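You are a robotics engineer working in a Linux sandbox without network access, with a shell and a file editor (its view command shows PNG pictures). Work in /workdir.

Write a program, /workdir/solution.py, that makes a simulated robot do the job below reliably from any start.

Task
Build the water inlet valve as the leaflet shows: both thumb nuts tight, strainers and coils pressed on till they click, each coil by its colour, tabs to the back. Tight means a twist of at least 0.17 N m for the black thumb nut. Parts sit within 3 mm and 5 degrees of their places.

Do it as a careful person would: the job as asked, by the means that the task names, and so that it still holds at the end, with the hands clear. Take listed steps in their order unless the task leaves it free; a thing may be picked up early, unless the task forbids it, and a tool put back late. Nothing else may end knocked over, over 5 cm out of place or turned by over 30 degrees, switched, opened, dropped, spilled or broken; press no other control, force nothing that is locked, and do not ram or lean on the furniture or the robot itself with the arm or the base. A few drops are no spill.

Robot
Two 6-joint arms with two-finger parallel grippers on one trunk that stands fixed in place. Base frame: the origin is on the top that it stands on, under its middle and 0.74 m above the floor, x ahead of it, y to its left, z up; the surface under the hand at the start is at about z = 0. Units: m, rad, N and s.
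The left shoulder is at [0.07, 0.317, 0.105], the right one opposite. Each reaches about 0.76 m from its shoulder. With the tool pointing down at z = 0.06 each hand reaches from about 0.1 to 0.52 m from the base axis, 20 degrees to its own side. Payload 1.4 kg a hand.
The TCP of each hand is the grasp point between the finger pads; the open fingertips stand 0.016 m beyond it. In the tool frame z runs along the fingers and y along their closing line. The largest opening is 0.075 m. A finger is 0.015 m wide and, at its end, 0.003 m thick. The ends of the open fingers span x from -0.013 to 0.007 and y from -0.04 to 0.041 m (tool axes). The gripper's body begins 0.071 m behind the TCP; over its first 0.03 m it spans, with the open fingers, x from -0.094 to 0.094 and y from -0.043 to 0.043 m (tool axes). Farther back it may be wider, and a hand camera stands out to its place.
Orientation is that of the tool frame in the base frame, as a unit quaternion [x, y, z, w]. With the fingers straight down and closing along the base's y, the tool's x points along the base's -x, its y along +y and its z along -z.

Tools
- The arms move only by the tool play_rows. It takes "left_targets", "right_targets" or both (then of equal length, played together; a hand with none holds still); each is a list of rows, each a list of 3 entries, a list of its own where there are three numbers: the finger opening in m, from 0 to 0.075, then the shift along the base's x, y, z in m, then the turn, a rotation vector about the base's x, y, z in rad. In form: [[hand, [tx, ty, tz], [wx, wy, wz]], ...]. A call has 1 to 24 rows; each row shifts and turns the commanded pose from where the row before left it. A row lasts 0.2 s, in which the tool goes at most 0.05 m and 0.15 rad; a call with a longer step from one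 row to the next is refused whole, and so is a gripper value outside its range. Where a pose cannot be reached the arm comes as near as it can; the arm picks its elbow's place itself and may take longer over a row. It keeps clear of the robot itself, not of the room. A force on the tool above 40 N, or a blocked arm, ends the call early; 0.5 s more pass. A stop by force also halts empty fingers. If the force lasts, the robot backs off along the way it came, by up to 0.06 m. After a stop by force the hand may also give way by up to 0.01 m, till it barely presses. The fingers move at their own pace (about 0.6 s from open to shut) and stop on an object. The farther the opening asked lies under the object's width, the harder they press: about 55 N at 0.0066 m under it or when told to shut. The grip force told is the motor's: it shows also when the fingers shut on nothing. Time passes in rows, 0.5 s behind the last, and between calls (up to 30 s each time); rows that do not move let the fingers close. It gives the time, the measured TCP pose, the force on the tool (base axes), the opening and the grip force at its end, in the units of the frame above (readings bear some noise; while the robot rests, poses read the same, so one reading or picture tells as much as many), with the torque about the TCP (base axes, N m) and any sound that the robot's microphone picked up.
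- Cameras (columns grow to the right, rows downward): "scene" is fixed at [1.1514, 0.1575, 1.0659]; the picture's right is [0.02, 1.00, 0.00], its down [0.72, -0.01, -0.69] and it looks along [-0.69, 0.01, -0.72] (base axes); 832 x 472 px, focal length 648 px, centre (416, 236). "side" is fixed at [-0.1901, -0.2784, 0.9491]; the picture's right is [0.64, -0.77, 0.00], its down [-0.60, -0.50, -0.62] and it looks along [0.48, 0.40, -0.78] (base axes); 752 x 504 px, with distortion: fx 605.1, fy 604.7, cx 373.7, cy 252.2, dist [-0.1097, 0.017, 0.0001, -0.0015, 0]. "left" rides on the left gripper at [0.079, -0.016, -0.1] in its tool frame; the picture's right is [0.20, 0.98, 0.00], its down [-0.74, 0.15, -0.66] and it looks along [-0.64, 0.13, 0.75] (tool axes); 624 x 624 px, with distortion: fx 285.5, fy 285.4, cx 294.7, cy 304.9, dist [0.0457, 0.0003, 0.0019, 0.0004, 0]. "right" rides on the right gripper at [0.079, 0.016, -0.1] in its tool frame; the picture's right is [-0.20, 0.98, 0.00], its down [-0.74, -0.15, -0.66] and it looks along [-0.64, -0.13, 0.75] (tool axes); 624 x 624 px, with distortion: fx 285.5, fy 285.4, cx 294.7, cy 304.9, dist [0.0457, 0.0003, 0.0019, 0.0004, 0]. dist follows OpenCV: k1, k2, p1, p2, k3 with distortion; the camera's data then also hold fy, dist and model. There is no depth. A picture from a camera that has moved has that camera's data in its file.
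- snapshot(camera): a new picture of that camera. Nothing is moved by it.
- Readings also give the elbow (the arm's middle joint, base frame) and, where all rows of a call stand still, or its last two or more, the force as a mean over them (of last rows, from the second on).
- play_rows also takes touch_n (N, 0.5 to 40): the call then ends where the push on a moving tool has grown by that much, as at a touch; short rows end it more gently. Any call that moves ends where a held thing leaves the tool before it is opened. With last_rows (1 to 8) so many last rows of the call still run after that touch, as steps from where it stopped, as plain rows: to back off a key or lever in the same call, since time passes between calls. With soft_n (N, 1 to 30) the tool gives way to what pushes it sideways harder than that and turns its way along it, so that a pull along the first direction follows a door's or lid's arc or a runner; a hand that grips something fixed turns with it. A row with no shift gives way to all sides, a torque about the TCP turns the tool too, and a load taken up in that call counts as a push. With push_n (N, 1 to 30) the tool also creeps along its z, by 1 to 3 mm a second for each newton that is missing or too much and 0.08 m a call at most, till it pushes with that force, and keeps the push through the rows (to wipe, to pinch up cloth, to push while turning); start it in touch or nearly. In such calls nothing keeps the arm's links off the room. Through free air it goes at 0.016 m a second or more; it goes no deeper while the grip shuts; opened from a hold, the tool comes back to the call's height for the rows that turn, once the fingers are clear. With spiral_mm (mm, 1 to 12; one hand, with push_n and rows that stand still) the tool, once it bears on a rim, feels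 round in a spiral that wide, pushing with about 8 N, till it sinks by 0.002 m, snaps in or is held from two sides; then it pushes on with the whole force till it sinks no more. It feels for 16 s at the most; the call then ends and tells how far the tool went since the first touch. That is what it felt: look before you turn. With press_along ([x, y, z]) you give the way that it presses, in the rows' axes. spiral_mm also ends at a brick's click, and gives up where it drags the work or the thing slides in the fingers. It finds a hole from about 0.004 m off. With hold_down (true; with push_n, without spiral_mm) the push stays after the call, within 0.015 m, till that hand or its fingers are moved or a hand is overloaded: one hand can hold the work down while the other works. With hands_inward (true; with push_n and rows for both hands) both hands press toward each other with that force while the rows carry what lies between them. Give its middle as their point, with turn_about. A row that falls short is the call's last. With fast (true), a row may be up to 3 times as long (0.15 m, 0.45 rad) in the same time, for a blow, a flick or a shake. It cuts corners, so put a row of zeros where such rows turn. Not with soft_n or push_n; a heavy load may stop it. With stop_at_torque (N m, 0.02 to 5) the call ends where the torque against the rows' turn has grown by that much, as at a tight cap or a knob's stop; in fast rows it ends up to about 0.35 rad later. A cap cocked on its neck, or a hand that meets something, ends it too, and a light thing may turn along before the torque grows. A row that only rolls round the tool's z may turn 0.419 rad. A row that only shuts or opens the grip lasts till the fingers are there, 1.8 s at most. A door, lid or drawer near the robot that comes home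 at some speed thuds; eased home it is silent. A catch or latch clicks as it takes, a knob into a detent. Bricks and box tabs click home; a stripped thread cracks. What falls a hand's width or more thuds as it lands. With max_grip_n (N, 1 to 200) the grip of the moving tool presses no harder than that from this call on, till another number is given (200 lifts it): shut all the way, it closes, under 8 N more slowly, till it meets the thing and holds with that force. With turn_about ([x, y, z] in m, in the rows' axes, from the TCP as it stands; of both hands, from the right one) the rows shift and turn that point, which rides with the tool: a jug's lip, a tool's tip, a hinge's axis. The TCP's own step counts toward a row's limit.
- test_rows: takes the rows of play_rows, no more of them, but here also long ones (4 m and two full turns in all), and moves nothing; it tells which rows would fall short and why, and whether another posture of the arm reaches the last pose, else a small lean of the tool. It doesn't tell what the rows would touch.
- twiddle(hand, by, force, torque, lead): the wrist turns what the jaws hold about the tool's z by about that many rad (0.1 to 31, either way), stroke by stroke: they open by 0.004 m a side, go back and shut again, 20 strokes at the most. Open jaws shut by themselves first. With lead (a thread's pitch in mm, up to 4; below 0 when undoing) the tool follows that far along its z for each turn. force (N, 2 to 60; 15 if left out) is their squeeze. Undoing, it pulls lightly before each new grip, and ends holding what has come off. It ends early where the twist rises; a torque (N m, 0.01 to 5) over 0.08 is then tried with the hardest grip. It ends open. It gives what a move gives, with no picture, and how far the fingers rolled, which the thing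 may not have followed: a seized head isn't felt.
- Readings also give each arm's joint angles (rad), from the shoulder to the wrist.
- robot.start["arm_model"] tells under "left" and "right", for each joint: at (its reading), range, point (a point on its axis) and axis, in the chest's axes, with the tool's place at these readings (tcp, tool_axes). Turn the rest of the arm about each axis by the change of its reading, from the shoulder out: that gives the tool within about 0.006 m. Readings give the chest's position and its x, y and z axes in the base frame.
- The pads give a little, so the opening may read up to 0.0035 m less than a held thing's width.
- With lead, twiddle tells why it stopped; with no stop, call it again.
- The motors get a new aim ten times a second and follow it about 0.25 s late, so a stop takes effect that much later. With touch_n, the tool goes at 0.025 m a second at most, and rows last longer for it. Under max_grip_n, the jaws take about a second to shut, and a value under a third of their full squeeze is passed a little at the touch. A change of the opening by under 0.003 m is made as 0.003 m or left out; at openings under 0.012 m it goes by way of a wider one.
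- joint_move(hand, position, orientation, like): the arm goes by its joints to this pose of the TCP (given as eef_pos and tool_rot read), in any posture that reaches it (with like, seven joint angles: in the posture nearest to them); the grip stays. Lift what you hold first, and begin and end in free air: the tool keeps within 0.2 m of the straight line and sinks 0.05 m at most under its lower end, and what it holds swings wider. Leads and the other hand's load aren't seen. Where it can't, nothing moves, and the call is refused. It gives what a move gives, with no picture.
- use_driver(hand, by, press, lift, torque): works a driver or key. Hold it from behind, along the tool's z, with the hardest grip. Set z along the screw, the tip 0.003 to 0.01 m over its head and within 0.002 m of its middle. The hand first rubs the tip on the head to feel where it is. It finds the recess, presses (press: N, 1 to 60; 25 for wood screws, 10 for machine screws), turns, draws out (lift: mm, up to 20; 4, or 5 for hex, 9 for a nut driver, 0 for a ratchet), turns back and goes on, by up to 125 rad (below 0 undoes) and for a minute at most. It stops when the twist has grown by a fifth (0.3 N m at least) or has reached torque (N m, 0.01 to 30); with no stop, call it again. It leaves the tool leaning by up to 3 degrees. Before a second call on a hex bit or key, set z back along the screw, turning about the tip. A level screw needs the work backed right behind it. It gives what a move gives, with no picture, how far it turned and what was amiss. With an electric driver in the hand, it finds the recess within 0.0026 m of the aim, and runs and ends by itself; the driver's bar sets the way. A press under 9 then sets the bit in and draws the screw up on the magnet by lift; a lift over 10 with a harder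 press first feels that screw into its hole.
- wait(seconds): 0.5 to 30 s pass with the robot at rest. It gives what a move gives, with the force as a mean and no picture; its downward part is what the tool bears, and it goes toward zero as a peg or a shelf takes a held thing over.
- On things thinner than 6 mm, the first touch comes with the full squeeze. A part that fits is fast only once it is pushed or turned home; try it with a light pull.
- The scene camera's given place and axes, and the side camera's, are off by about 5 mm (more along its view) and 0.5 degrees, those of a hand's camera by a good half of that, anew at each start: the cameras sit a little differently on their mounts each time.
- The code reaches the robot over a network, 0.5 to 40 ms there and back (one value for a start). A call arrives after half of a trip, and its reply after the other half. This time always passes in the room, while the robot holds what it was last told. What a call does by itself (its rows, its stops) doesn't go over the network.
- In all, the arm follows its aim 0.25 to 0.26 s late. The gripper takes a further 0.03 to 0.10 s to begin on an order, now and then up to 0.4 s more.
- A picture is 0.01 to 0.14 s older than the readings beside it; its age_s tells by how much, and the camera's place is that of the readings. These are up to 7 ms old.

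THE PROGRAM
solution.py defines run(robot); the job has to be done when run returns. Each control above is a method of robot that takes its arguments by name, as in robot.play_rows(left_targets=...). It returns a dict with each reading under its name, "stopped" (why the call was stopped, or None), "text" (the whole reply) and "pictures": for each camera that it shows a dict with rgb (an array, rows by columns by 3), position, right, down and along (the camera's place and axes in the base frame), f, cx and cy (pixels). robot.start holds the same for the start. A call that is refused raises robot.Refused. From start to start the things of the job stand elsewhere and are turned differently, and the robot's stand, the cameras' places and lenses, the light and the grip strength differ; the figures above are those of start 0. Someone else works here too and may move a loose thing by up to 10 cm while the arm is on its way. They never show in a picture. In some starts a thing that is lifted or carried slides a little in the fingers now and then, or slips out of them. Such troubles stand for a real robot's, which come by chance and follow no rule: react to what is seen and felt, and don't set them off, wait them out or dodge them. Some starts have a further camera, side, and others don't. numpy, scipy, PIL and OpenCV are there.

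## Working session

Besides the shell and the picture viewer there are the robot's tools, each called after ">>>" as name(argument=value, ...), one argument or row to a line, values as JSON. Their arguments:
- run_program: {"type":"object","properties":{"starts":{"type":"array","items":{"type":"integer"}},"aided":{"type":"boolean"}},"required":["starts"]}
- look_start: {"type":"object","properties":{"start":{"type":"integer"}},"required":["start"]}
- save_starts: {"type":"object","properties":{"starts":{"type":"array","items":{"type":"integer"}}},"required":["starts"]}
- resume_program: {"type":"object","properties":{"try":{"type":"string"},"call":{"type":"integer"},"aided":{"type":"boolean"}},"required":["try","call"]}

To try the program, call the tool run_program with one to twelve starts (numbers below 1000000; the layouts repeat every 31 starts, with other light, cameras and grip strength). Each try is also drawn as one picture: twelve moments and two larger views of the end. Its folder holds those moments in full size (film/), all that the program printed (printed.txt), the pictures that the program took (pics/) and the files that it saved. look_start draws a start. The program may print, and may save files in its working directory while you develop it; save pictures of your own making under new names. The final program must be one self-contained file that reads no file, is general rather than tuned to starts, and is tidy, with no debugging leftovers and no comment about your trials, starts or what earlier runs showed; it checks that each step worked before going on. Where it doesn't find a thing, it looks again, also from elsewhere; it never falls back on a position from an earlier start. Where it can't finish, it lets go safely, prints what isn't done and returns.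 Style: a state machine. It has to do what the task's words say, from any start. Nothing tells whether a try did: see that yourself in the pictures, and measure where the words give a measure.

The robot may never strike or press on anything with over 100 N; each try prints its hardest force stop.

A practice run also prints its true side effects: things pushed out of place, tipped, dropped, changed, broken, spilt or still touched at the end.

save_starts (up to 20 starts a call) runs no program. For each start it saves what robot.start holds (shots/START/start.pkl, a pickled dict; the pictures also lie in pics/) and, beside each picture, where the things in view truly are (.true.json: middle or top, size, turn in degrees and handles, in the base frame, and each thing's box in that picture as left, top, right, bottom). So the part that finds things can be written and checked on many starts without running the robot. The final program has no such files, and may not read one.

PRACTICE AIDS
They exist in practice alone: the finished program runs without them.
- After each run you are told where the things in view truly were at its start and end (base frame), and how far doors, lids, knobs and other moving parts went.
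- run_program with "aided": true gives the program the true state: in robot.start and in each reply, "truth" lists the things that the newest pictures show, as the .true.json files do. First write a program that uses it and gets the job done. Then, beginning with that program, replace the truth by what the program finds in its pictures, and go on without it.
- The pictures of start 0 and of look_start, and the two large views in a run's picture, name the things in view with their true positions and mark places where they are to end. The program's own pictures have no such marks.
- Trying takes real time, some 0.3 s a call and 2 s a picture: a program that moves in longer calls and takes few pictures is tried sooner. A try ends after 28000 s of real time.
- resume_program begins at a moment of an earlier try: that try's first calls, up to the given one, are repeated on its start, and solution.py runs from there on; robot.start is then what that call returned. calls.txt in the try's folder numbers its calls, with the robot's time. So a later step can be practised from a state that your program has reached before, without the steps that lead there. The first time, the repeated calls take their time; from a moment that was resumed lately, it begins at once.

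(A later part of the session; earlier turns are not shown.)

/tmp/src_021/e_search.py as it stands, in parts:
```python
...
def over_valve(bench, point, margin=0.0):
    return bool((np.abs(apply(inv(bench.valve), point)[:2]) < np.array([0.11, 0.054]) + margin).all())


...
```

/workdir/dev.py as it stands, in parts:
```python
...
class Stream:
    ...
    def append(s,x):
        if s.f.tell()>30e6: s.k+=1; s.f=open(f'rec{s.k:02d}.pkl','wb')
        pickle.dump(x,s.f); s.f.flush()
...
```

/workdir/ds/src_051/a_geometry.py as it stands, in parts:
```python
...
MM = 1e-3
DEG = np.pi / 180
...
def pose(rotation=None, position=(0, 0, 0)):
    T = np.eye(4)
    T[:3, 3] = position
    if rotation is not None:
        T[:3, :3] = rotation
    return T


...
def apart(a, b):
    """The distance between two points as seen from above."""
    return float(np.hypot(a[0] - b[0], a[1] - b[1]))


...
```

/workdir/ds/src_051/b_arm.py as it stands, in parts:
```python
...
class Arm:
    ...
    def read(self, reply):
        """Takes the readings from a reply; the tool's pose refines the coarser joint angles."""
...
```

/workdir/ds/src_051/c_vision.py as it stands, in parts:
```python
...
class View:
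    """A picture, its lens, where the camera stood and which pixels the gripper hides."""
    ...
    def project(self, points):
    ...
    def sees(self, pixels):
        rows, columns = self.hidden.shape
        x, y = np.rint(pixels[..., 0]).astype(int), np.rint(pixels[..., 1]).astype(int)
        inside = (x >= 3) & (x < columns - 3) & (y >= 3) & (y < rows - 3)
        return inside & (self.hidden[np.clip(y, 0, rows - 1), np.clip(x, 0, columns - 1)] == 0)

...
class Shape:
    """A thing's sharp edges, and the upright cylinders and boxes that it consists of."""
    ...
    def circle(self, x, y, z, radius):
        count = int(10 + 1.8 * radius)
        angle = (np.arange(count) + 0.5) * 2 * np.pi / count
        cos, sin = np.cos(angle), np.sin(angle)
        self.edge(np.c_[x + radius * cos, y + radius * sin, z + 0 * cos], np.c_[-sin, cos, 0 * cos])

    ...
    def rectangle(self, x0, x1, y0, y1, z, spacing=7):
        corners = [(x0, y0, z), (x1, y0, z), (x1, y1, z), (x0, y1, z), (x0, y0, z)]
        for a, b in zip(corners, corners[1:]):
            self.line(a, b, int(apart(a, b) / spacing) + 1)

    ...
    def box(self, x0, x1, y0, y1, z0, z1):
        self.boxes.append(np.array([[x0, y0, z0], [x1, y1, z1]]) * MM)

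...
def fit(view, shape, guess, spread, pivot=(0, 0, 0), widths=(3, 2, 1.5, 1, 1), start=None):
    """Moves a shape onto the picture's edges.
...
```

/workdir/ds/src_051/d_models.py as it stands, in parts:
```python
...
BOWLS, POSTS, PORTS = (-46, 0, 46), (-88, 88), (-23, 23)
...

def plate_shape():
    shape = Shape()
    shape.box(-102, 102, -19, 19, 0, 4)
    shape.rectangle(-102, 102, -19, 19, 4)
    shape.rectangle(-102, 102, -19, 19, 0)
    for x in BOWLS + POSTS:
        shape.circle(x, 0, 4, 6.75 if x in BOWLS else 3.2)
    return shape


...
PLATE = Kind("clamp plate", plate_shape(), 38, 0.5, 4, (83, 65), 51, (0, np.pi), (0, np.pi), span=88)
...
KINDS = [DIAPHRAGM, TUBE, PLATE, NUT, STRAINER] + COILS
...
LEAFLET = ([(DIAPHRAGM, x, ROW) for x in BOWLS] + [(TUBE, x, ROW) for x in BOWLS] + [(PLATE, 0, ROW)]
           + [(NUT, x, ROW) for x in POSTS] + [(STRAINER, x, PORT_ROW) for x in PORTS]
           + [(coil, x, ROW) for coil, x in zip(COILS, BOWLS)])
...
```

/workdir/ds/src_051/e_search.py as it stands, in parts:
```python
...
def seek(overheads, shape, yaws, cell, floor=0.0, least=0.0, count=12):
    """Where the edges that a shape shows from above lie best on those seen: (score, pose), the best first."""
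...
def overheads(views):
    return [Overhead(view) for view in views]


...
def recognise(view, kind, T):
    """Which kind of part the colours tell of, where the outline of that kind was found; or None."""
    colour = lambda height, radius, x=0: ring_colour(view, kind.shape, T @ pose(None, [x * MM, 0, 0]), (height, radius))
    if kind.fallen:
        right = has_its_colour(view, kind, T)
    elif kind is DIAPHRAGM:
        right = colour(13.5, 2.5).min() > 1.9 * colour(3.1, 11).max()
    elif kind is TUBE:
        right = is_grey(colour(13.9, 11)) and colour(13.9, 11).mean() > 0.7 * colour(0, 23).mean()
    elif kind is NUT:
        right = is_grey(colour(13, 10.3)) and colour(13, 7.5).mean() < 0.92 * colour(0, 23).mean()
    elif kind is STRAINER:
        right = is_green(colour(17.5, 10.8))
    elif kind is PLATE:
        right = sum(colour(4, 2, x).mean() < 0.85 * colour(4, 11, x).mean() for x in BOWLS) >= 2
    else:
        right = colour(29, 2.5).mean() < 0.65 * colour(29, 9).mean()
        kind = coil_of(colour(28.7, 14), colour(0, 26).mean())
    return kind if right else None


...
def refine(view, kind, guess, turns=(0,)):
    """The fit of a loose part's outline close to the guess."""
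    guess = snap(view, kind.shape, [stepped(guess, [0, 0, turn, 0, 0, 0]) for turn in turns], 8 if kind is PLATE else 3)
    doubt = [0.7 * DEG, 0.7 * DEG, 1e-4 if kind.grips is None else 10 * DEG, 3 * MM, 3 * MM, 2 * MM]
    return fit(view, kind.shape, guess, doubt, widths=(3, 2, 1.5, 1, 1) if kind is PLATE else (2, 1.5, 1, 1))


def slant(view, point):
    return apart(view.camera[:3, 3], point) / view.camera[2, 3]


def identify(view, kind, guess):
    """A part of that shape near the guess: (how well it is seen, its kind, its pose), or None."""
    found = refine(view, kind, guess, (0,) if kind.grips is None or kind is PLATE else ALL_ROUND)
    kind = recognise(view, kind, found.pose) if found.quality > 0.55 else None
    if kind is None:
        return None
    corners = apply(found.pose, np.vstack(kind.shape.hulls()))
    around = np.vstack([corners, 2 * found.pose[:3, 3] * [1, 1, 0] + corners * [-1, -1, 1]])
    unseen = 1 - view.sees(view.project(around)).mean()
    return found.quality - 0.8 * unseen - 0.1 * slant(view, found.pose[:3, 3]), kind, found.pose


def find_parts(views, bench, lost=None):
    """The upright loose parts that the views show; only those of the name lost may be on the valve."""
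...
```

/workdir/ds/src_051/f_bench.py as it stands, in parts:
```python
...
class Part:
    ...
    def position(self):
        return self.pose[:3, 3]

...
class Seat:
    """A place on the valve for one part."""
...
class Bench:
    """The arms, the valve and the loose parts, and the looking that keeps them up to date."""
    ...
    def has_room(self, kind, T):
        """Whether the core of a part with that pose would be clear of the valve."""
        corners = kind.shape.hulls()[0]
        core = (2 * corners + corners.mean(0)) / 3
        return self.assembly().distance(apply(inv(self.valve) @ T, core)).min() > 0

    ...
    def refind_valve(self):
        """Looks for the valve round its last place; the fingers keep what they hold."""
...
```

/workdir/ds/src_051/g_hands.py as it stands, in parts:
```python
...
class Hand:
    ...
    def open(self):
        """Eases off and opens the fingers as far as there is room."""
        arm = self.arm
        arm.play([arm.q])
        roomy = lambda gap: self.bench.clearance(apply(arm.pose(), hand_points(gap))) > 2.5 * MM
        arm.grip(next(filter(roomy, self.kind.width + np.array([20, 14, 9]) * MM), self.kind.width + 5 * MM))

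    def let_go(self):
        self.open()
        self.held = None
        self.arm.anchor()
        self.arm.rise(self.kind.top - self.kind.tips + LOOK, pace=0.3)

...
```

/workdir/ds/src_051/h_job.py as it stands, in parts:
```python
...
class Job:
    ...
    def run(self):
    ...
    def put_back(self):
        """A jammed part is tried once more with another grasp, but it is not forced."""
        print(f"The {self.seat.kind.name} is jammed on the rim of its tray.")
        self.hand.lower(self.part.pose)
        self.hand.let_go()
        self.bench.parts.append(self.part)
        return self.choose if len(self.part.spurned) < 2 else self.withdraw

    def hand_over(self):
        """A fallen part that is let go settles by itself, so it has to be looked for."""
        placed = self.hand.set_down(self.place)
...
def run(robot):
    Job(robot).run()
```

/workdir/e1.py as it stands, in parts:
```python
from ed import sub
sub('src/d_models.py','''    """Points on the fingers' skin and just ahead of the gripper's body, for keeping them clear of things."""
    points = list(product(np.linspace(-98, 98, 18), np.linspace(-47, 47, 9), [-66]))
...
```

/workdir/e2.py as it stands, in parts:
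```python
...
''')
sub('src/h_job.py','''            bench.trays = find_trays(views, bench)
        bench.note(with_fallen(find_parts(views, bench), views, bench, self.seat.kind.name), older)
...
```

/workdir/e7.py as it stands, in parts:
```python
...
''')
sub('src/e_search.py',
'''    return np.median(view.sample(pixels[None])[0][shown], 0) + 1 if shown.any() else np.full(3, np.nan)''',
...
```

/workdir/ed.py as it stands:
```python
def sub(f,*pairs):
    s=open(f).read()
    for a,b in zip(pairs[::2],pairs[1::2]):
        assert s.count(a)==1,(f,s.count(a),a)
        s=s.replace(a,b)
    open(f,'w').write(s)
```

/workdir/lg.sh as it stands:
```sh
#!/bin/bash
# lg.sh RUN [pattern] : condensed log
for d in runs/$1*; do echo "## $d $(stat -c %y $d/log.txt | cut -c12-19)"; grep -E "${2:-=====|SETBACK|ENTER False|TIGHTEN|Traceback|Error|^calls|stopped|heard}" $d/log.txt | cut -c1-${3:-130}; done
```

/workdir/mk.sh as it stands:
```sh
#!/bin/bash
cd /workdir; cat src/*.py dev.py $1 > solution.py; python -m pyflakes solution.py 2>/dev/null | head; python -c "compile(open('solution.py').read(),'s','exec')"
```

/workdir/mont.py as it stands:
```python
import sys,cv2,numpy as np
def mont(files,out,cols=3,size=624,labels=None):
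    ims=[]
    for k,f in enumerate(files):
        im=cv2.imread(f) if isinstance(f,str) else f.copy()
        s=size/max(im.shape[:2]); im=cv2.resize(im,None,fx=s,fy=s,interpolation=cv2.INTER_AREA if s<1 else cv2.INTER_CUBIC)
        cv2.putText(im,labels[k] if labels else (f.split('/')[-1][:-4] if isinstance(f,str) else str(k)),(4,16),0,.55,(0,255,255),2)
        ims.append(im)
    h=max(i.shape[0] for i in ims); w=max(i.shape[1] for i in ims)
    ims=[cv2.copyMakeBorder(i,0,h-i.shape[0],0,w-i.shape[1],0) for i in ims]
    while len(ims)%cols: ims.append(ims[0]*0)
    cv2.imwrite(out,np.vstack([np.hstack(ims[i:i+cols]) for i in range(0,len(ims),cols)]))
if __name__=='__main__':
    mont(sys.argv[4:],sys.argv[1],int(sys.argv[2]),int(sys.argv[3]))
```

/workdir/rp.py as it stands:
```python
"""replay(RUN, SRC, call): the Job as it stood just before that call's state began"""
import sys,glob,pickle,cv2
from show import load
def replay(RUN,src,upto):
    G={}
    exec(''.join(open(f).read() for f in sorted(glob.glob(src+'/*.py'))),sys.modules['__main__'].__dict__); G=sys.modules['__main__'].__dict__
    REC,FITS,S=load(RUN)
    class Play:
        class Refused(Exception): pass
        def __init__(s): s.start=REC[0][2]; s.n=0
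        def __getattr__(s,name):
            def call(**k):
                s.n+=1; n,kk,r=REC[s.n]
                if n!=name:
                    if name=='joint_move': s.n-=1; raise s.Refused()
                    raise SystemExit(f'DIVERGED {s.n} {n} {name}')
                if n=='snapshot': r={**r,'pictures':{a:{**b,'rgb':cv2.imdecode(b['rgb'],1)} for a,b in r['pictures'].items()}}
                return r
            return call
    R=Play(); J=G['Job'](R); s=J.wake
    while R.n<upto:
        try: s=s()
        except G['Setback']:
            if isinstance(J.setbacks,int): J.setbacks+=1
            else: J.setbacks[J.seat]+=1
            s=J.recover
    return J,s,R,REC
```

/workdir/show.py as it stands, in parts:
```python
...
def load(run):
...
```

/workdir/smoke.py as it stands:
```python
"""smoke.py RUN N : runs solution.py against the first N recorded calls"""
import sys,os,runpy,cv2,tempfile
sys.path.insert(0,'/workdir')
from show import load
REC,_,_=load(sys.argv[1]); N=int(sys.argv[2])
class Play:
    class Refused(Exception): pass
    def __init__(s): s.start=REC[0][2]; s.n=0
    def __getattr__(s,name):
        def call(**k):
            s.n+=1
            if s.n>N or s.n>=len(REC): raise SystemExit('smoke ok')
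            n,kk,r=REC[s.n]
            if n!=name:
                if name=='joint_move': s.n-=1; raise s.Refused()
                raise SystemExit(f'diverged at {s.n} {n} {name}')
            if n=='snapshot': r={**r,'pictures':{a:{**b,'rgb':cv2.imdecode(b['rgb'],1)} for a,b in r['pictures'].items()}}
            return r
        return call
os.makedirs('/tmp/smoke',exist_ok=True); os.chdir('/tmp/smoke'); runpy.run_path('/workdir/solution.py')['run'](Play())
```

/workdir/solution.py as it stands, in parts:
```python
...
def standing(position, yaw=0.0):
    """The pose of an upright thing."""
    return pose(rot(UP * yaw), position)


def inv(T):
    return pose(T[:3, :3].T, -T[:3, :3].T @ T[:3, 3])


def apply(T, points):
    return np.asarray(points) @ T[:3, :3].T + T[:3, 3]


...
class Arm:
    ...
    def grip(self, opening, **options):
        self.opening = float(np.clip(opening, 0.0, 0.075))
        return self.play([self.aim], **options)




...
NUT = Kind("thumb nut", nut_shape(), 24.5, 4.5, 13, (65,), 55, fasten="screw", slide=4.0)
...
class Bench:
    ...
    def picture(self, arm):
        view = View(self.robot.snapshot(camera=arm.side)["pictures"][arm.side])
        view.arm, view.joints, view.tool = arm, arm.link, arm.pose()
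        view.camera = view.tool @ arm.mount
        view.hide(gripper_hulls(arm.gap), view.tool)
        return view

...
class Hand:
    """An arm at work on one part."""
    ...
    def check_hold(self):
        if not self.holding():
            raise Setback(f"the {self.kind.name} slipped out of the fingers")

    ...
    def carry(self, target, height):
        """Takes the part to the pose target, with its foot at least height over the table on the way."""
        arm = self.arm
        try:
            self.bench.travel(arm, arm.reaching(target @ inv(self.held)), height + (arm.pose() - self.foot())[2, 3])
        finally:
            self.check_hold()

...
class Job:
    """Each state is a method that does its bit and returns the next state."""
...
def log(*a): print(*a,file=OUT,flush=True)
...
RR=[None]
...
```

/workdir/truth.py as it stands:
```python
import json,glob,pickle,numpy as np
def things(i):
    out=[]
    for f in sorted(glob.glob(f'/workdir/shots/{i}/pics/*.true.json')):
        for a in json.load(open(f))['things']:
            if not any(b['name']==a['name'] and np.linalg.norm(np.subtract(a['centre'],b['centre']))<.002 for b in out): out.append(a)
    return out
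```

```bash
cd /workdir && cat show.py; python show.py 051_start429 102,104,105 0.8 -; grep -m1 PARTS runs/051_start429/log.txt; grep -m3 -E "TRAYS|SURVEYED" runs/051_start429/log.txt
```

```text
"""show.py RUN n[,n..] [scale] [x0,y0,x1,y1] : hand pictures with fits"""
import sys,pickle,glob,cv2,numpy as np
from mont import mont
def load(run):
    d=sorted(glob.glob(f'/workdir/runs/{run}*'))[0]; REC=[]; FITS=[]
    for name in sorted(glob.glob(d+'/rec*.pkl')):
      f=open(name,'rb')
      try:
        while 1: REC.append(pickle.load(f))
      except (EOFError,pickle.UnpicklingError): pass
    if len(REC)==1: REC,FITS=REC[0]
    elif REC[-1][0]=='fits': FITS=REC.pop()[2]
    snaps=[r for r in REC if r[0]=='snapshot']; return REC,FITS,snaps
if __name__=='__main__':
    REC,FITS,snaps=load(sys.argv[1]); s=float(sys.argv[3]) if len(sys.argv)>3 else 1
    box=[int(v) for v in sys.argv[4].split(',')] if len(sys.argv)>4 and sys.argv[4]!='-' else None
    ims=[]
    for n in map(int,sys.argv[2].split(',')):
        p=list(snaps[n-1][2]['pictures'].values())[0]; im=cv2.imdecode(p['rgb'],1)[:,:,::-1]
        x0,y0,x1,y1=box or (0,0,im.shape[1],im.shape[0])
        im=cv2.resize(np.ascontiguousarray(im[y0:y1,x0:x1]),None,fx=s,fy=s,interpolation=cv2.INTER_CUBIC if s>=1 else cv2.INTER_AREA)
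        if len(sys.argv)<=5:
          for k,name,px,q in FITS:
            if k==n:
                for u in px: cv2.circle(im,tuple(np.rint((u-[x0,y0]+.5)*s-.5).astype(int).tolist()),1 if s>2 else 0,(0,255,0) if name=='valve' else (0,0,255),-1)
        cv2.putText(im,str(n),(4,16),0,.6,(0,255,255),2); ims.append(im)
    c=max(1,min(len(ims),int(1700//ims[0].shape[1]))); H=max(i.shape[0] for i in ims); W=max(i.shape[1] for i in ims)
    out=np.zeros((H*((len(ims)+c-1)//c),W*c,3),np.uint8)
    for i,im in enumerate(ims): out[i//c*H:i//c*H+im.shape[0],i%c*W:i%c*W+im.shape[1]]=im
    cv2.imwrite('/workdir/v/s.png',out)
PARTS [('thumb nut', [382.0, -289.0, 2.0], 0), ('thumb nut', [382.0, -369.0, 2.0], 0), ('diaphragm', [216.0, 143.0, 6.0], 0), ('strainer', [356.0, 161.0, 2.0], 0), ('blue coil', [218.0, -274.0, 2.0], -89), ('diaphragm', [133.0, 372.0, 3.0], 0), ('strainer', [355.0, 231.0, 3.0], 0), ('guide tube', [287.0, 144.0, 6.0], 0), ('guide tube', [282.0, 287.0, 4.0], 0), ('red coil', [234.0, -342.0, 0.0], -177), ('guide tube', [286.0, 213.0, 6.0], 0), ('diaphragm', [144.0, 207.0, 4.0], 0), ('white coil', [191.0, -406.0, 5.0], 90), ('clamp plate', [292.0, 623.0, 18.0], 0)]
SURVEYED 20 20
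TRAYS [([294.0, -344.0], 0), ([290.0, 216.0], 0)]
SURVEYED 53 3
```

View /workdir/v/s.png

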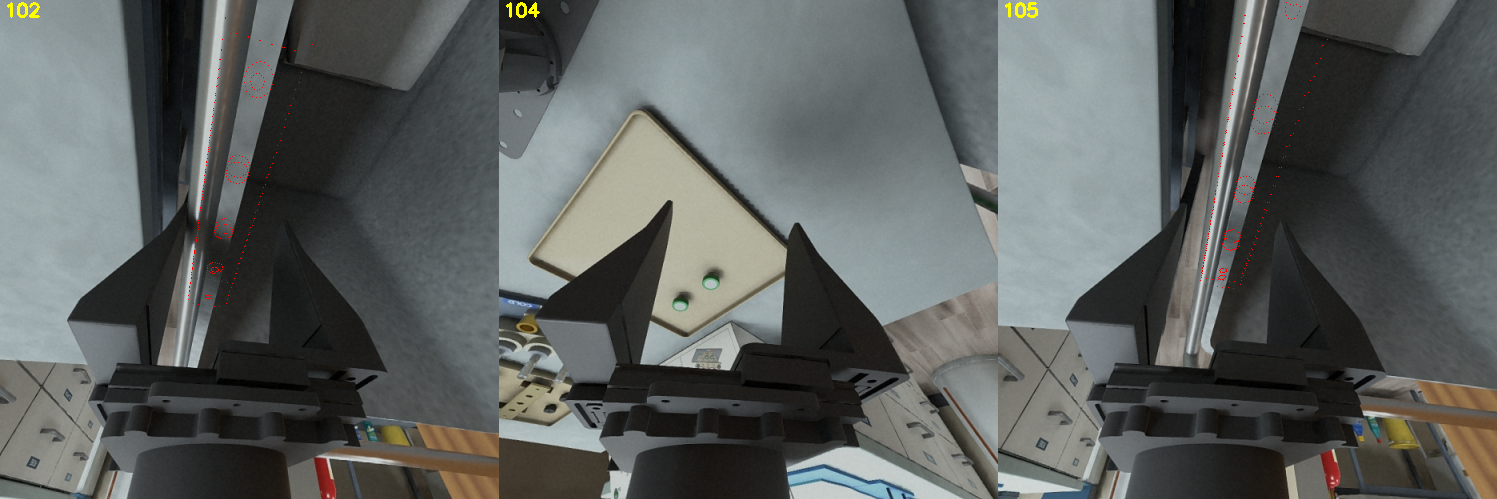

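```bash
cd /workdir && ls ds | grep -v src_ | head -20; cat sv.py | head -30; grep -l find_parts t*.py | tail -5; ls ds/* -d | wc -l; ls runs | wc -l
```

```text
023_start71.pkl
colours.pkl
seat
seatres0.pkl
seatres1.pkl
exec(open('/workdir/rp.py').read())
import time
NAMES={'black thumb nut':'thumb nut'}
def survey(run):
    """calibrated bench, survey views, truth (in the bench's frame)"""
    b,V,REC=replay(run); FITS=load(run)[1]
    T=[]
    for v in V.values(): place(v)
    # survey views: those before the first calibration picture (side switches l->r->builder)
    sides=[v.side for v in V.values()]; first=next(n for n,nm,px,q in FITS if nm=='valve' and n>0); 
    if sum(1 for n,nm,px,q in FITS if nm=='valve' and n==first)>0 and 'own' in open(glob.glob(f'/workdir/runs/{run}*')[0]+'/log.txt').read()[:0]: pass
    import re; m=re.search(r'SURVEYED (\d+)',open(glob.glob(f'/workdir/runs/{run}*')[0]+'/log.txt').read()); ns=int(m.group(1)) if m else first-1
    for n in range(ns,0,-1):
        for a in V[n].truth or []:
            if not any(c['name']==a['name'] and apart(a['centre'],c['centre'])<.003 for c in T): T.append(a)
    if not T:
        from truth import things; T=things(int(run.split('start')[1])%31)
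    tv=next(a for a in T if a['name']=='valve body'); W=standing(tv['centre'][:2]+[0],tv['yaw']*DEG)
    raw=[V[n] for n in range(1,ns+1)]
    def calibrate():
        b.valve=None
        for arm in sorted(b.arms,key=lambda a:apart(a.base,W[:3,3])):
            S=[]; g=W
            for n in range(ns+1,ns+12):
                v=V.get(n)
                if v is None or v.arm is not arm or v.gap<.07: continue
                place(v); seen=b.lock_valve(v,g)
                if seen is not None: S.append((v.joints+arm.FLEX*arm.chain.gravity(v.joints),inv(v.camera)@seen)); g,_=b.solve_offsets(arm,S,seen)
            arm.stand=W@inv(g)@arm.stand
        b.valve=W
t80.py
t92.py
t93.py
t94.py
t95.py
23
202
```

```bash
cd /workdir && ls ds | tr '\n' ' '; mkdir -p ds/sv; cat > t124.py <<'E'
"""t124.py RUN : saves the first survey's calibrated views"""
import sys,pickle,os
from rp import replay
RUN=sys.argv[1]
import glob
src='ds/src_'+RUN[:3]
import rp
# stop right at find_trays
class Done(BaseException): pass
txt=''.join(open(f).read() for f in sorted(glob.glob(src+'/*.py')))
os.makedirs('/tmp/s_'+RUN,exist_ok=True)
open('/tmp/s_'+RUN+'/a.py','w').write(txt+'''
def find_trays(views,bench=None):
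    import pickle
    if bench is None: bench=sys._getframe(1).f_locals['bench']
    pickle.dump(([{**{k:v for k,v in w.__dict__.items() if k not in('arm','rgb','hidden')},'rgb':cv2.imencode('.png',w.rgb)[1],'hidden':cv2.imencode('.png',w.hidden)[1]} for w in views],bench.valve,[a.base for a in bench.arms]),open('ds/sv/'+RUN+'.pkl','wb'))
    os._exit(0)
''')
replay(RUN,'/tmp/s_'+RUN,300)
E
time (ls runs | grep -E '^(036|038|041|042|046|051)_' | xargs -P2 -n1 timeout 100 python t124.py 2>&1 | tail -5); ls ds/sv | wc -l
```

```text
023_start71.pkl colours.pkl seat seatres0.pkl seatres1.pkl src_023 src_024 src_026 src_027 src_028 src_030 src_030b src_031 src_034 src_035 src_036 src_038 src_041 src_042 src_046 src_049 src_050 src_051 72
real	4m59.034s
user	9m33.295s
sys	0m15.557s
```

```bash
cd /workdir && cat > svl.py <<'E'
import glob,pickle,sys
exec(''.join(open(f).read() for f in sorted(glob.glob('/workdir/src/*.py'))))
from truth import things
NAMES={'black thumb nut':'thumb nut'}
def sv(run):
    vs,valve,bases=pickle.load(open(f'/workdir/ds/sv/{run}.pkl','rb')); views=[]
    for d in vs:
        v=View.__new__(View); v.__dict__.update(d); v.rgb=cv2.imdecode(d['rgb'],1); v.hidden=cv2.imdecode(d['hidden'],0); views.append(v)
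    b=Bench.__new__(Bench); b.valve=valve; b.parts=[];b.trays=[];b.blocked=[]
    b.seats=[Seat(kind, np.array([x * MM, y * MM, kind.seated])) for kind, x, y in LEAFLET]
    T=[(NAMES.get(a['name'],a['name']),np.array(a['centre'])) for a in things(int(run.split('start')[1])%31)]
    return views,b,T
RUNS=sorted(f.split('/')[-1][:-4] for f in glob.glob('/workdir/ds/sv/*.pkl'))
E
cat > t125.py <<'E'
from svl import *
from multiprocessing import Pool
cv2.setNumThreads(1)
H=Shape()
for x in BOWLS+POSTS: H.circle(x,0,4,6.75 if x in BOWLS else 3.2)
def one(run):
    views,b,T=sv(run); tops=overheads(views); out=[]
    tp=[c for n,c in T if n=='clamp plate'][0]
    for floor in (2,16,35,51):
      for sc,g in seek(tops, PLATE.shape, np.arange(90) * 2 * DEG, 2 * MM, floor * MM, 0.22, 3):
        if not b.has_room(PLATE,g): continue
        for i,v in enumerate(views):
            f=refine(v,PLATE,g)
            if f.quality>.45:
                h=fit(v,H,f.pose,[1e-5]*6,widths=(1,)); s=identify(v,PLATE,g)
                out.append((run,floor,sc,i,apart(f.pose[:3,3],tp),f.quality,f.count,h.quality,h.count,s and s[0],f.pose[:3,3]))
    return out
with Pool(2) as p: R=sum(p.map(one,RUNS),[])
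pickle.dump(R,open('ds/plates.pkl','wb'))
E
time OMP_NUM_THREADS=1 timeout 570 python t125.py
```

```text
real	4m33.473s
user	8m37.028s
sys	0m20.246s
```

```bash
cd /workdir && cat > t126.py <<'E'
import pickle,numpy as np
R=pickle.load(open('ds/plates.pkl','rb')); runs=sorted({r[0] for r in R})
f=lambda r:'fl%d sc%.2f v%d d%.0f q%.2f n%d hq%.2f hn%d m%s'%(r[1],r[2],r[3],r[4]*1e3,r[5],r[6],r[7],r[8],r[9] and round(r[9],2))
B=[]
for run in runs:
    t=[r for r in R if r[0]==run and r[4]<.025 and r[9] and r[1]<20]; 
    b=max(t,key=lambda r:r[9]) if t else None
    if b is None or b[9]<.55: print(run,b and f(b))
    if b: B.append((b[9],b[5],b[7],b[8]))
print(np.percentile(B,[0,5,25,50,100],axis=0).round(2))
print('false'); 
for r in sorted([r for r in R if r[4]>.025 and r[9]],key=lambda r:-r[9])[:14]: print(r[0],f(r),r[10].round(2))
print('429 true')
for r in R:
    if r[0]=='051_start429' and r[4]<.1 and r[1]<20: print(f(r))
E
python t126.py
```

```text
051_start429 fl16 sc0.54 v15 d13 q0.86 n148 hq0.99 hn76 m0.43
[[ 0.43  0.7   0.62 67.  ]
 [ 0.64  0.76  0.88 83.75]
 [ 0.73  0.81  0.96 96.  ]
 [ 0.77  0.85  0.98 96.  ]
 [ 0.91  0.95  1.   96.  ]]
false
046_start419 fl2 sc0.36 v15 d26 q0.80 n204 hq0.83 hn96 m0.72 [ 0.38 -0.09  0.01]
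038_start348 fl2 sc0.36 v8 d32 q0.71 n204 hq0.89 hn96 m0.56 [ 0.38 -0.12  0.01]
046_start418 fl51 sc0.29 v2 d953 q0.63 n190 hq0.38 hn91 m0.56 [0.22 0.6  0.05]
046_start418 fl16 sc0.32 v1 d966 q0.60 n204 hq0.36 hn96 m0.54 [0.27 0.62 0.02]
046_start420 fl35 sc0.26 v4 d960 q0.63 n178 hq0.38 hn81 m0.53 [0.36 0.61 0.04]
051_start430 fl2 sc0.28 v3 d963 q0.58 n204 hq0.30 hn96 m0.53 [0.32 0.56 0.  ]
041_start395 fl2 sc0.37 v8 d39 q0.77 n204 hq0.90 hn96 m0.53 [ 0.38 -0.38  0.  ]
038_start349 fl51 sc0.26 v3 d950 q0.59 n180 hq0.27 hn82 m0.52 [0.26 0.6  0.05]
038_start349 fl51 sc0.29 v3 d954 q0.60 n200 hq0.35 hn96 m0.52 [0.36 0.61 0.05]
041_start395 fl16 sc0.30 v1 d968 q0.57 n198 hq0.34 hn96 m0.52 [0.27 0.61 0.02]
038_start358 fl16 sc0.28 v1 d968 q0.60 n204 hq0.31 hn96 m0.51 [0.4  0.61 0.02]
051_start429 fl16 sc0.26 v1 d973 q0.57 n204 hq0.31 hn96 m0.51 [0.29 0.62 0.02]
036_start312 fl16 sc0.28 v1 d964 q0.57 n204 hq0.38 hn96 m0.51 [0.28 0.61 0.02]
041_start389 fl16 sc0.34 v1 d969 q0.60 n204 hq0.33 hn96 m0.51 [0.41 0.61 0.02]
429 true
fl2 sc0.45 v7 d28 q0.52 n105 hq0.42 hn49 mNone
fl2 sc0.45 v11 d14 q0.87 n130 hq0.93 hn59 m0.39
fl2 sc0.45 v13 d16 q0.84 n41 hq0.99 hn15 mNone
fl2 sc0.45 v14 d13 q0.91 n37 hq0.83 hn18 mNone
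fl2 sc0.45 v15 d13 q0.86 n148 hq0.99 hn76 m0.43
fl2 sc0.45 v16 d16 q0.71 n40 hq0.80 hn15 mNone
fl2 sc0.45 v18 d17 q0.84 n40 hq0.99 hn15 mNone
fl16 sc0.54 v7 d15 q0.84 n63 hq0.97 hn27 mNone
fl16 sc0.54 v8 d16 q0.75 n69 hq0.99 hn26 mNone
fl16 sc0.54 v11 d13 q0.90 n130 hq0.99 hn59 m0.42
fl16 sc0.54 v13 d12 q0.84 n41 hq0.99 hn15 mNone
fl16 sc0.54 v14 d12 q0.99 n36 hq0.99 hn17 mNone
fl16 sc0.54 v15 d13 q0.86 n148 hq0.99 hn76 m0.43
fl16 sc0.54 v16 d10 q0.70 n39 hq0.73 hn15 mNone
fl16 sc0.54 v18 d10 q0.73 n39 hq0.73 hn15 mNone
```

```bash
cd /workdir && python - <<'E'
from ed import sub
sub('src/d_models.py','''def plate_shape():
    shape = Shape()
    shape.box(-102, 102, -19, 19, 0, 4)
    shape.rectangle(-102, 102, -19, 19, 4)
    shape.rectangle(-102, 102, -19, 19, 0)
    for x in BOWLS + POSTS:
        shape.circle(x, 0, 4, 6.75 if x in BOWLS else 3.2)
    return shape
''','''def plate_holes():
    shape = Shape()
    for x in BOWLS + POSTS:
        shape.circle(x, 0, 4, 6.75 if x in BOWLS else 3.2)
    return shape


def plate_shape():
    shape = plate_holes()
    shape.box(-102, 102, -19, 19, 0, 4)
    shape.rectangle(-102, 102, -19, 19, 4)
    shape.rectangle(-102, 102, -19, 19, 0)
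    return shape
''')
sub('src/e_search.py','''    elif kind is PLATE:
        right = sum(colour(4, 2, x).mean() < 0.85 * colour(4, 11, x).mean() for x in BOWLS) >= 2
''','''    elif kind is PLATE:  # any rail has its long sides, but not its holes
        right = (sum(colour(4, 2, x).mean() < 0.85 * colour(4, 11, x).mean() for x in BOWLS) >= 2
                 and fit(view, plate_holes(), T, [1e-5] * 6, widths=(1,)).quality > 0.52)
''','''    unseen = 1 - view.sees(view.project(around)).mean()
    return found.quality - 0.8 * unseen - 0.1 * slant(view, found.pose[:3, 3]), kind, found.pose''',
'''    unseen = (1 - view.sees(view.project(around)).mean()) * (0.45 if kind is PLATE else 0.8)
    return found.quality - unseen - 0.1 * slant(view, found.pose[:3, 3]), kind, found.pose''')
sub('src/h_job.py','''            hand.let_go()
        if bench.valve_lost:
            bench.refind_valve()
        return self.inspect''','''            hand.let_go()
        if self.setbacks[self.seat] % 3 == 0:  # what is seen near that spot may be no part at all
            self.spot = None
        if bench.valve_lost:
            bench.refind_valve()
        return self.inspect''')
E
cat > t127.py <<'E'
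from svl import *
import svl
from multiprocessing import Pool
cv2.setNumThreads(1)
_id=svl.identify; S=[]
def ident(*a):
    s=_id(*a)
    if s: S.append(s)
    return s
svl.identify=ident
def one(run):
    S.clear(); views,b,T=sv(run); parts=svl.find_parts(views,b)
    near=lambda n,p:min(apart(p,c) for m,c in T if m==n)
    bad=[(p.kind.name,p.position.round(2)) for p in parts if near(p.kind.name,p.position)>.03]
    true=[(max([s[0] for s in S if s[1].name==n and apart(s[2][:3,3],c)<.03],default=0),n,c) for n,c in T if n in [k.name for k in KINDS]]
    false=[(s[0],s[1].name,s[2][:3,3],min((apart(s[2][:3,3],c),m) for m,c in T)) for s in S if near(s[1].name,s[2][:3,3])>.03 and not b.over_valve(s[2][:3,3],5*MM)]
    return run,len(parts),bad,true,false
with Pool(2) as p: R=p.map(one,RUNS)
pickle.dump(R,open('ds/parts.pkl','wb'))
print([(r[0],r[1],r[2]) for r in R if r[1]!=14 or r[2]])
E
time OMP_NUM_THREADS=1 timeout 575 python t127.py
```

```text
[('036_start335', 13, []), ('038_start351', 13, []), ('041_start398', 13, [])]
real	7m41.329s
user	14m12.114s
sys	0m42.075s
```

```bash
cd /workdir && cat > t128.py <<'E'
import pickle,numpy as np
R=pickle.load(open('ds/parts.pkl','rb'))
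for n in sorted({t[1] for r in R for t in r[3]}):
    v=sorted((round(t[0],2),r[0][9:]) for r in R for t in r[3] if t[1]==n)
    f=sorted([(round(t[0],2),r[0][9:],t[2][:2].round(2).tolist(),t[3][1] if t[3][0]<.03 else '') for r in R for t in r[4] if t[1]==n],reverse=True)
    print(n,'true low',[(float(a),b) for a,b in v[:4]],'med',v[len(v)//2][0]); print('   false',[(float(x[0]),*x[1:]) for x in f if not x[3]][:5], 'on others',[(float(x[0]),x[3]) for x in f if x[3]][:3])
E
python t128.py
```

```text
blue coil true low [(0.77, '431'), (0.78, '316'), (0.78, '416'), (0.79, '359')] med 0.85
   false [(0.8, '415', [0.23, -0.03], '')] on others []
clamp plate true low [(0.61, '429'), (0.63, '353'), (0.65, '325'), (0.66, '316')] med 0.77
   false [(0.56, '348', [0.38, -0.12], ''), (0.53, '395', [0.38, -0.38], ''), (0.5, '410', [0.38, -0.12], ''), (0.47, '310', [0.36, -0.07], ''), (0.41, '415', [0.33, -0.08], '')] on others []
diaphragm true low [(0.64, '398'), (0.67, '325'), (0.68, '422'), (0.69, '360')] med 0.83
   false [] on others []
guide tube true low [(0.0, '335'), (0.6, '431'), (0.61, '322'), (0.62, '435')] med 0.77
   false [] on others [(0.54, 'red coil')]
red coil true low [(0.74, '398'), (0.76, '411'), (0.76, '429'), (0.77, '399')] med 0.85
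   false [] on others []
strainer true low [(0.71, '431'), (0.71, '431'), (0.72, '322'), (0.73, '407')] med 0.84
   false [] on others []
thumb nut true low [(0.7, '353'), (0.75, '339'), (0.75, '433'), (0.77, '332')] med 0.85
   false [(0.46, '322', [0.29, 0.46], '')] on others [(0.52, 'guide tube'), (0.52, 'diaphragm'), (0.51, 'diaphragm')]
white coil true low [(0.0, '351'), (0.36, '398'), (0.55, '358'), (0.57, '404')] med 0.71
   false [] on others []
```

```bash
cd /workdir && grep -B6 -A3 -m1 "SETBACK" runs/051_start429/log.txt | cut -c1-330; ./lg.sh 051_start429 '=====' 150 | head -14; ./lg.sh 051_start431 'SETBACK|SLID|=====' 150 | head -9
```

```text
 ENTER True [-0.42  0.31 -4.22] F [-1.7 -1.2  0.4]
 LOWER short -2.8 F [1.9 3.2 1. ]
 INSEAT 50 [0.39 0.3  0.66] [-0.83  0.06  0.  ]
   truth diaphragm [-0.01 13.93 40.  ] yaw 17 tilt 0
===== diaphragm at +46 mm call 458 t 391.5 wall 472 left part [132.84 372.39   2.71] heading 345 lean -0.23 cost 3.57 place (array([130.,  36.]), -45)
   [460 t=403.7] play_rows {} stopped in row 17 (left hand): the arm was blocked (arm near the robot's body); the commanded pose is now the measured one ['stops so far: 1', "stopped in row 17 (left hand): the arm was blocked (arm near the robot's body); the commanded pose is now the measured one"]
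SETBACK in pick: the left arm was stopped on its way [call 460 pic 50] 
   [461 t=404.4] play_rows {} None ['stops so far: 1']
   [462 t=405.5] play_rows {} None ['stops so far: 1']
   [463 t=406.3] joint_move {'hand': 'left', 'position': [0.136687711591239, 0.40448613236066344, 0.07455174463900942], 'orientation': [0.15134258345248064, 0.9802918919872923, 0.028089952394808045, -0.1238312703333095], 'like': [-0.4545935925439985, -0.30118156339263946, 0.0, 2.351797699404562, 1.2646344294330725, 1.75787170769
## runs/051_start429 05:41:26
===== diaphragm at -46 mm call 134 t 229.4 wall 255 right part [216.1  142.93   6.22] heading 180 lean 0 cost 0.43 place None
===== diaphragm at +0 mm call 196 t 309.1 wall 359 left part [143.66 206.56   4.2 ] heading 0 lean 0 cost 1.61 place (array([130.,  36.]), -60)
===== diaphragm at +0 mm call 222 t 346.2 wall 397 right part [130.11  38.4    2.48] heading 135 lean 0 cost 0.01 place None
===== diaphragm at +46 mm call 458 t 391.5 wall 472 left part [132.84 372.39   2.71] heading 345 lean -0.23 cost 3.57 place (array([130.,  36.]), -45)
===== diaphragm at +46 mm call 787 t 441.7 wall 595 left part [133.79 372.51   3.72] heading 30 lean -0.69 cost 4.41 place (array([ 350., -104.]), 165
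===== diaphragm at +46 mm call 818 t 517.9 wall 648 right part [ 350.9  -105.6     7.09] heading 285 lean 0 cost 0.13 place None
===== guide tube at -46 mm call 861 t 571.1 wall 708 left part [287.46 143.41   4.59] heading 330 lean 0 cost 0.01 place (array([130.,  36.]), -45)
===== guide tube at -46 mm call 886 t 606.9 wall 741 right part [129.43  38.61   1.33] heading 120 lean 0 cost 0.01 place None
===== guide tube at +0 mm call 922 t 652.6 wall 785 left part [286.65 214.12   5.46] heading 330 lean 0 cost 0.02 place (array([130.,  36.]), -45)
===== guide tube at +0 mm call 948 t 689.9 wall 817 right part [129.59  38.47   1.6 ] heading 120 lean 0 cost 0.01 place None
===== guide tube at +46 mm call 990 t 738.0 wall 876 left part [282.27 286.37   3.94] heading 0 lean 0 cost 0.01 place (array([130.,  36.]), -60)
===== guide tube at +46 mm call 1013 t 771.5 wall 911 right part [129.37  37.85   1.15] heading 135 lean 0 cost 0.01 place None
===== clamp plate at +0 mm call 1052 t 815.6 wall 966 left part [291.76 622.74  18.25] heading 0 lean 0 cost 0.13 place (array([ 90., 116.]), -75)
## runs/051_start431 06:02:37
===== diaphragm at -46 mm call 132 t 218.9 wall 262 left part [139.29 446.52   1.44] heading 75 lean 0 cost 0.02 place None
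===== diaphragm at +0 mm call 176 t 271.4 wall 332 left part [254.12 386.44   3.67] heading 30 lean 0 cost 0.01 place None
===== diaphragm at +46 mm call 214 t 319.3 wall 391 left part [176.55 623.4    1.85] heading 75 lean 0 cost 0.01 place None
SETBACK in align: the diaphragm has swung in the fingers [call 232 pic 47] 
SETBACK in align: the diaphragm has swung in the fingers [call 237 pic 49] 
 SLID 51 [ 2.03 -0.24 16.45] by [-3.79  0.62 -0.8 ] [-0.09 -0.26 -0.01]
===== diaphragm at +46 mm call 254 t 376.0 wall 449 left part [150.81  12.16   8.37] heading 30 lean 0 cost 0.01 place None
===== guide tube at -46 mm call 295 t 422.1 wall 496 left part [324.51 385.92   2.49] heading 15 lean 0 cost 0.01 place None
```

```bash
cd /workdir && cat > exp/drops.py <<'E'
DROPS=[(-9,-24,0),(-30,-45,12),(0,-6,0),(-20,-10,20),(10,38,0)]
_ins=Hand.insert
def _insert(h,seat,turn):
    if h.kind is PLATE and DROPS:
        x,y,a=DROPS.pop(0); h.carry(h.bench.valve@standing([x*MM,y*MM,.1],turn+a*DEG),.1); h.arm.grip(.05); h.arm.grip(0)
        h.bench.picture(h.arm)
        log('DROP',x,y,a,[(t['name'],(apply(inv(h.bench.valve),t['centre'])*1e3).round(),t['tilt'],t['yaw']) for t in RR[0].truth if t['name'] in('clamp plate','valve body') or t['tilt']>3 and 'leaf' not in t['name']])
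        JJ[0].setbacks.clear(); JJ[0].rounds.clear()
        h.check_hold()
    return _ins(h,seat,turn)
Hand.insert=_insert
JJ=[None]; _restore=restore
def restore(R):
    J,s=_restore(R); JJ[0]=J; return J,s
E
./mk.sh; python smoke.py 028_start52 130; STEPS=99 python mkres.py 046_start424 382 exp/drops.py; cat >> solution.py <<'E'
_ch=Job.choose
Job.choose=lambda j: j.withdraw if j.seat.kind is NUT else _ch(j)
E
cp -r src ds/src_052
```

```text
resume at call 382 state pick
smoke ok
```

>>> resume_program(
  try="046_start424",
  call=382,
  aided=true,
)

```text
start 424: the program ran to its end; ended at 2221 s after 1154 calls; force stops 0; side effects: none; picture: runs/052_start424/film.png
truly, at the start (base frame, m): valve body middle [0.3, 0.211, 0.033], turned 3.0 degrees; diaphragm middle [0.111, 0.463, 0.007], turned -74.0 degrees; guide tube middle [0.326, 0.53, 0.027], turned -90.0 degrees; diaphragm middle [0.256, 0.46, 0.011], turned -90.0 degrees; guide tube middle [0.326, 0.46, 0.027], turned -90.0 degrees; diaphragm middle [0.256, 0.39, 0.011], turned -90.0 degrees; guide tube middle [0.326, 0.39, 0.027], turned -90.0 degrees; clamp plate middle [0.354, -0.1, 0.018], turned -90.0 degrees; black thumb nut middle [0.421, -0.04, 0.011], turned -90.0 degrees; strainer middle [0.396, 0.475, 0.013], turned -90.0 degrees; black thumb nut middle [0.421, -0.12, 0.011], turned -90.0 degrees; strainer middle [0.396, 0.405, 0.013], turned -90.0 degrees; red coil middle [0.239, -0.093, 0.019], turned -24.0 degrees; white coil middle [0.26, -0.172, 0.019], turned -90.0 degrees; blue coil middle [0.26, -0.028, 0.019], turned -90.0 degrees; coil tray middle [0.334, -0.1, 0.008], turned -90.0 degrees
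truly, at the end (base frame, m): valve body middle [0.3, 0.211, 0.033], turned 3.0 degrees; guide tube middle [0.344, 0.227, 0.06], turned 154.0 degrees; guide tube middle [0.298, 0.225, 0.06], turned 155.0 degrees; guide tube middle [0.253, 0.223, 0.06], turned 170.0 degrees; clamp plate middle [0.301, 0.196, 0.04], turned 3.0 degrees; black thumb nut middle [0.421, -0.04, 0.011], turned -90.0 degrees; strainer middle [0.396, 0.475, 0.013], turned -90.0 degrees; black thumb nut middle [0.421, -0.12, 0.011], turned -90.0 degrees; strainer middle [0.396, 0.405, 0.013], turned -90.0 degrees; red coil middle [0.239, -0.093, 0.019], turned -24.0 degrees; white coil middle [0.259, -0.172, 0.019], turned -90.0 degrees; blue coil middle [0.259, -0.028, 0.019], turned -90.0 degrees; seal tray middle [0.334, 0.46, 0.007], turned -90.0 degrees; valve leaflet middle [0.591, 0.238, 0.133], turned -92.0 degrees; coil tray middle [0.334, -0.1, 0.008], turned -90.0 degrees
Setback: the clamp plate slipped out of the fingers.
Setback: the clamp plate slipped out of the fingers.
Setback: the fingers did not get round the clamp plate.
Setback: the clamp plate slipped out of the fingers.
Setback: no clamp plate is to be seen.
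Setback: no clamp plate is to be seen.
Setback: no clamp plate is to be seen.
Setback: no clamp plate is to be seen.
Setback: no clamp plate is to be seen.
Not done: clamp plate at +0 mm, thumb nut at -88 mm, thumb nut at +88 mm, strainer at -23 mm, strainer at +23 mm, red coil at -46 mm, white coil at +0 mm, blue coil at +46 mm.
```

```bash
cd /workdir; ./lg.sh 052_start424 'DROP|=====|SETBACK|INSEAT|SURVEYED' 190 | sed "s/('valve body[^)]*), [^)]*), //" | head -44
```

```text
## runs/052_start424 06:50:14
===== clamp plate at +0 mm call 389 t 531.2 wall 6 left part [158.59  67.95  -0.74] heading 180 lean 0 cost 0.04 place None
DROP -9 -24 0 [('clamp plate', array([ -9., -30.,  41.]), 13, 3.0)]
SETBACK in insert: the clamp plate slipped out of the fingers [call 414 pic 5] 
 INSEAT 6 None
 INSEAT 7 None
SURVEYED 9 2
===== clamp plate at +0 mm call 446 t 601.4 wall 69 left part [290.87 191.16  38.39] heading 0 lean 0.3 cost 0.09 place None
SURVEYED 16 2
===== clamp plate at +0 mm call 492 t 665.3 wall 129 left part [293.4  187.4   34.22] heading 0 lean -0.3 cost 1.17 place None
SURVEYED 24 3
===== clamp plate at +0 mm call 538 t 728.4 wall 194 left part [295.38 181.21  33.97] heading 0 lean 0.23 cost 16.98 place (array([150.,   6.]), -90)
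 INSEAT 33 [-0.66 -0.52 -1.11] [0.15 0.51 0.  ]
 INSEAT 34 [-0.32 -0.03 -0.28] [0.11 0.61 0.  ]
 INSEAT 35 [-0.55  0.54  0.62] [ 0.08  0.59 -0.  ]
===== clamp plate at +0 mm call 578 t 787.7 wall 249 left part [149.67   8.73   3.91] heading 0 lean 0 cost 0.03 place None
DROP -30 -45 12 [('clamp plate', array([-33., -74.,   8.]), 18, 4.0)]
SETBACK in insert: the clamp plate slipped out of the fingers [call 602 pic 39] 
 INSEAT 40 None
 INSEAT 41 None
SURVEYED 43 2
 INSEAT 47 [-0.71 -0.39 -0.82] [ 0.18  0.56 -0.  ]
 INSEAT 48 [-0.39  0.03 -0.24] [ 0.21  0.74 -0.  ]
 INSEAT 49 [-0.61  0.45  0.3 ] [0.21 0.55 0.  ]
===== clamp plate at +0 mm call 649 t 891.6 wall 337 left part [271.9  144.94   2.2 ] heading 0 lean 0.3 cost 0.12 place None
SURVEYED 54 3
===== clamp plate at +0 mm call 703 t 964.4 wall 405 left part [267.83 131.62   1.45] heading 0 lean 0.3 cost 0.13 place None
SURVEYED 62 3
===== clamp plate at +0 mm call 767 t 1065.5 wall 476 right part [266.52 110.68  -0.4 ] heading 0 lean 0 cost 0.15 place (array([150.,   6.]), 90)
SETBACK in take: the fingers did not get round the clamp plate [call 794 pic 67] 
SURVEYED 70 3
===== clamp plate at +0 mm call 832 t 1158.2 wall 542 left part [267.19 111.36   0.55] heading 0 lean 0.3 cost 0.14 place None
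SURVEYED 78 3
===== clamp plate at +0 mm call 894 t 1240.8 wall 604 left part [250.84 100.12  -0.5 ] heading 0 lean 0 cost 3.22 place (array([150.,   6.]), -90)
===== clamp plate at +0 mm call 926 t 1288.5 wall 636 left part [149.33   6.85   0.46] heading 0 lean 0 cost 0.02 place None
DROP 0 -6 0 [('clamp plate', array([ -1., -20.,  40.]), 102, 3.0)]
SETBACK in insert: the clamp plate slipped out of the fingers [call 961 pic 89] 
 INSEAT 90 None
 INSEAT 91 None
SURVEYED 93 2
SURVEYED 117 21
SETBACK in choose: no clamp plate is to be seen [call 1095 pic 120] 
 INSEAT 121 None
 INSEAT 122 None
```

```bash
cd /workdir && ./mk.sh; cp -r src ds/src_053; python show.py 052_start424 90,91,94,95,96 0.55 - x
```

```text
(no output)
```

View /workdir/v/s.png

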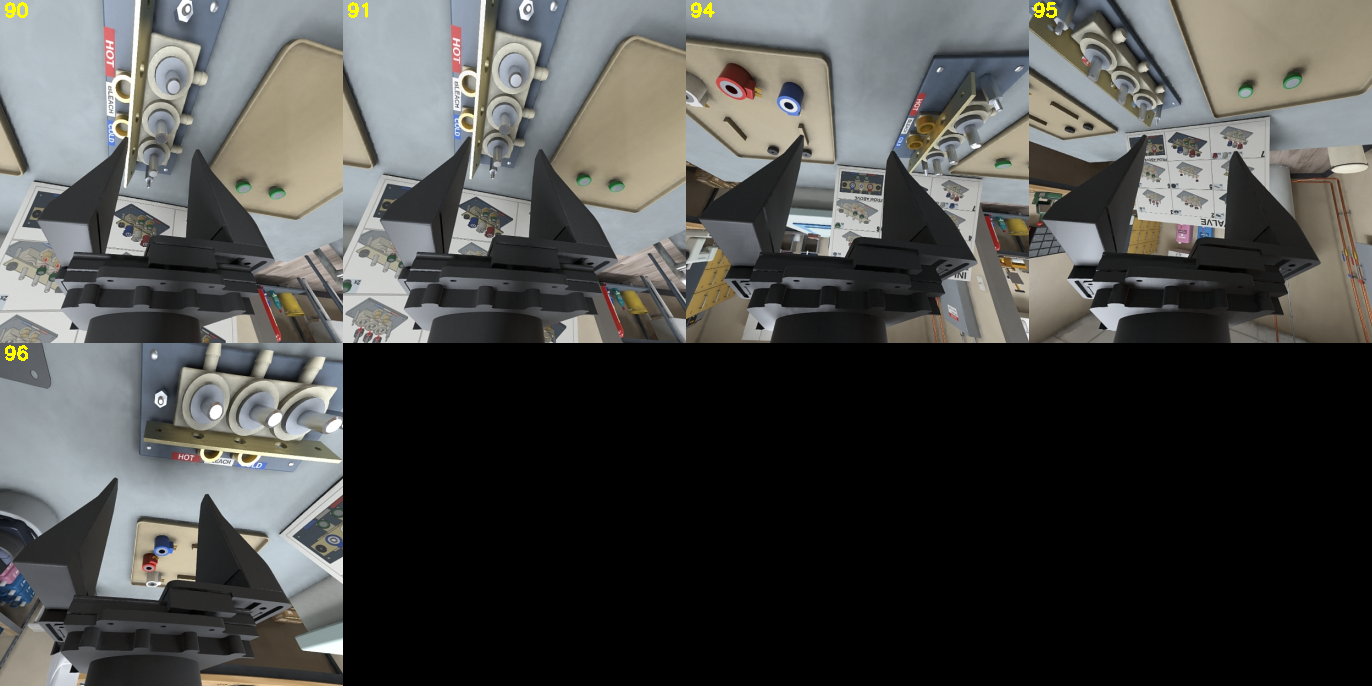

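```bash
cd /workdir && ./mk.sh; diff -rq src ds/src_053; python smoke.py 028_start52 130
```

```text
smoke ok
```

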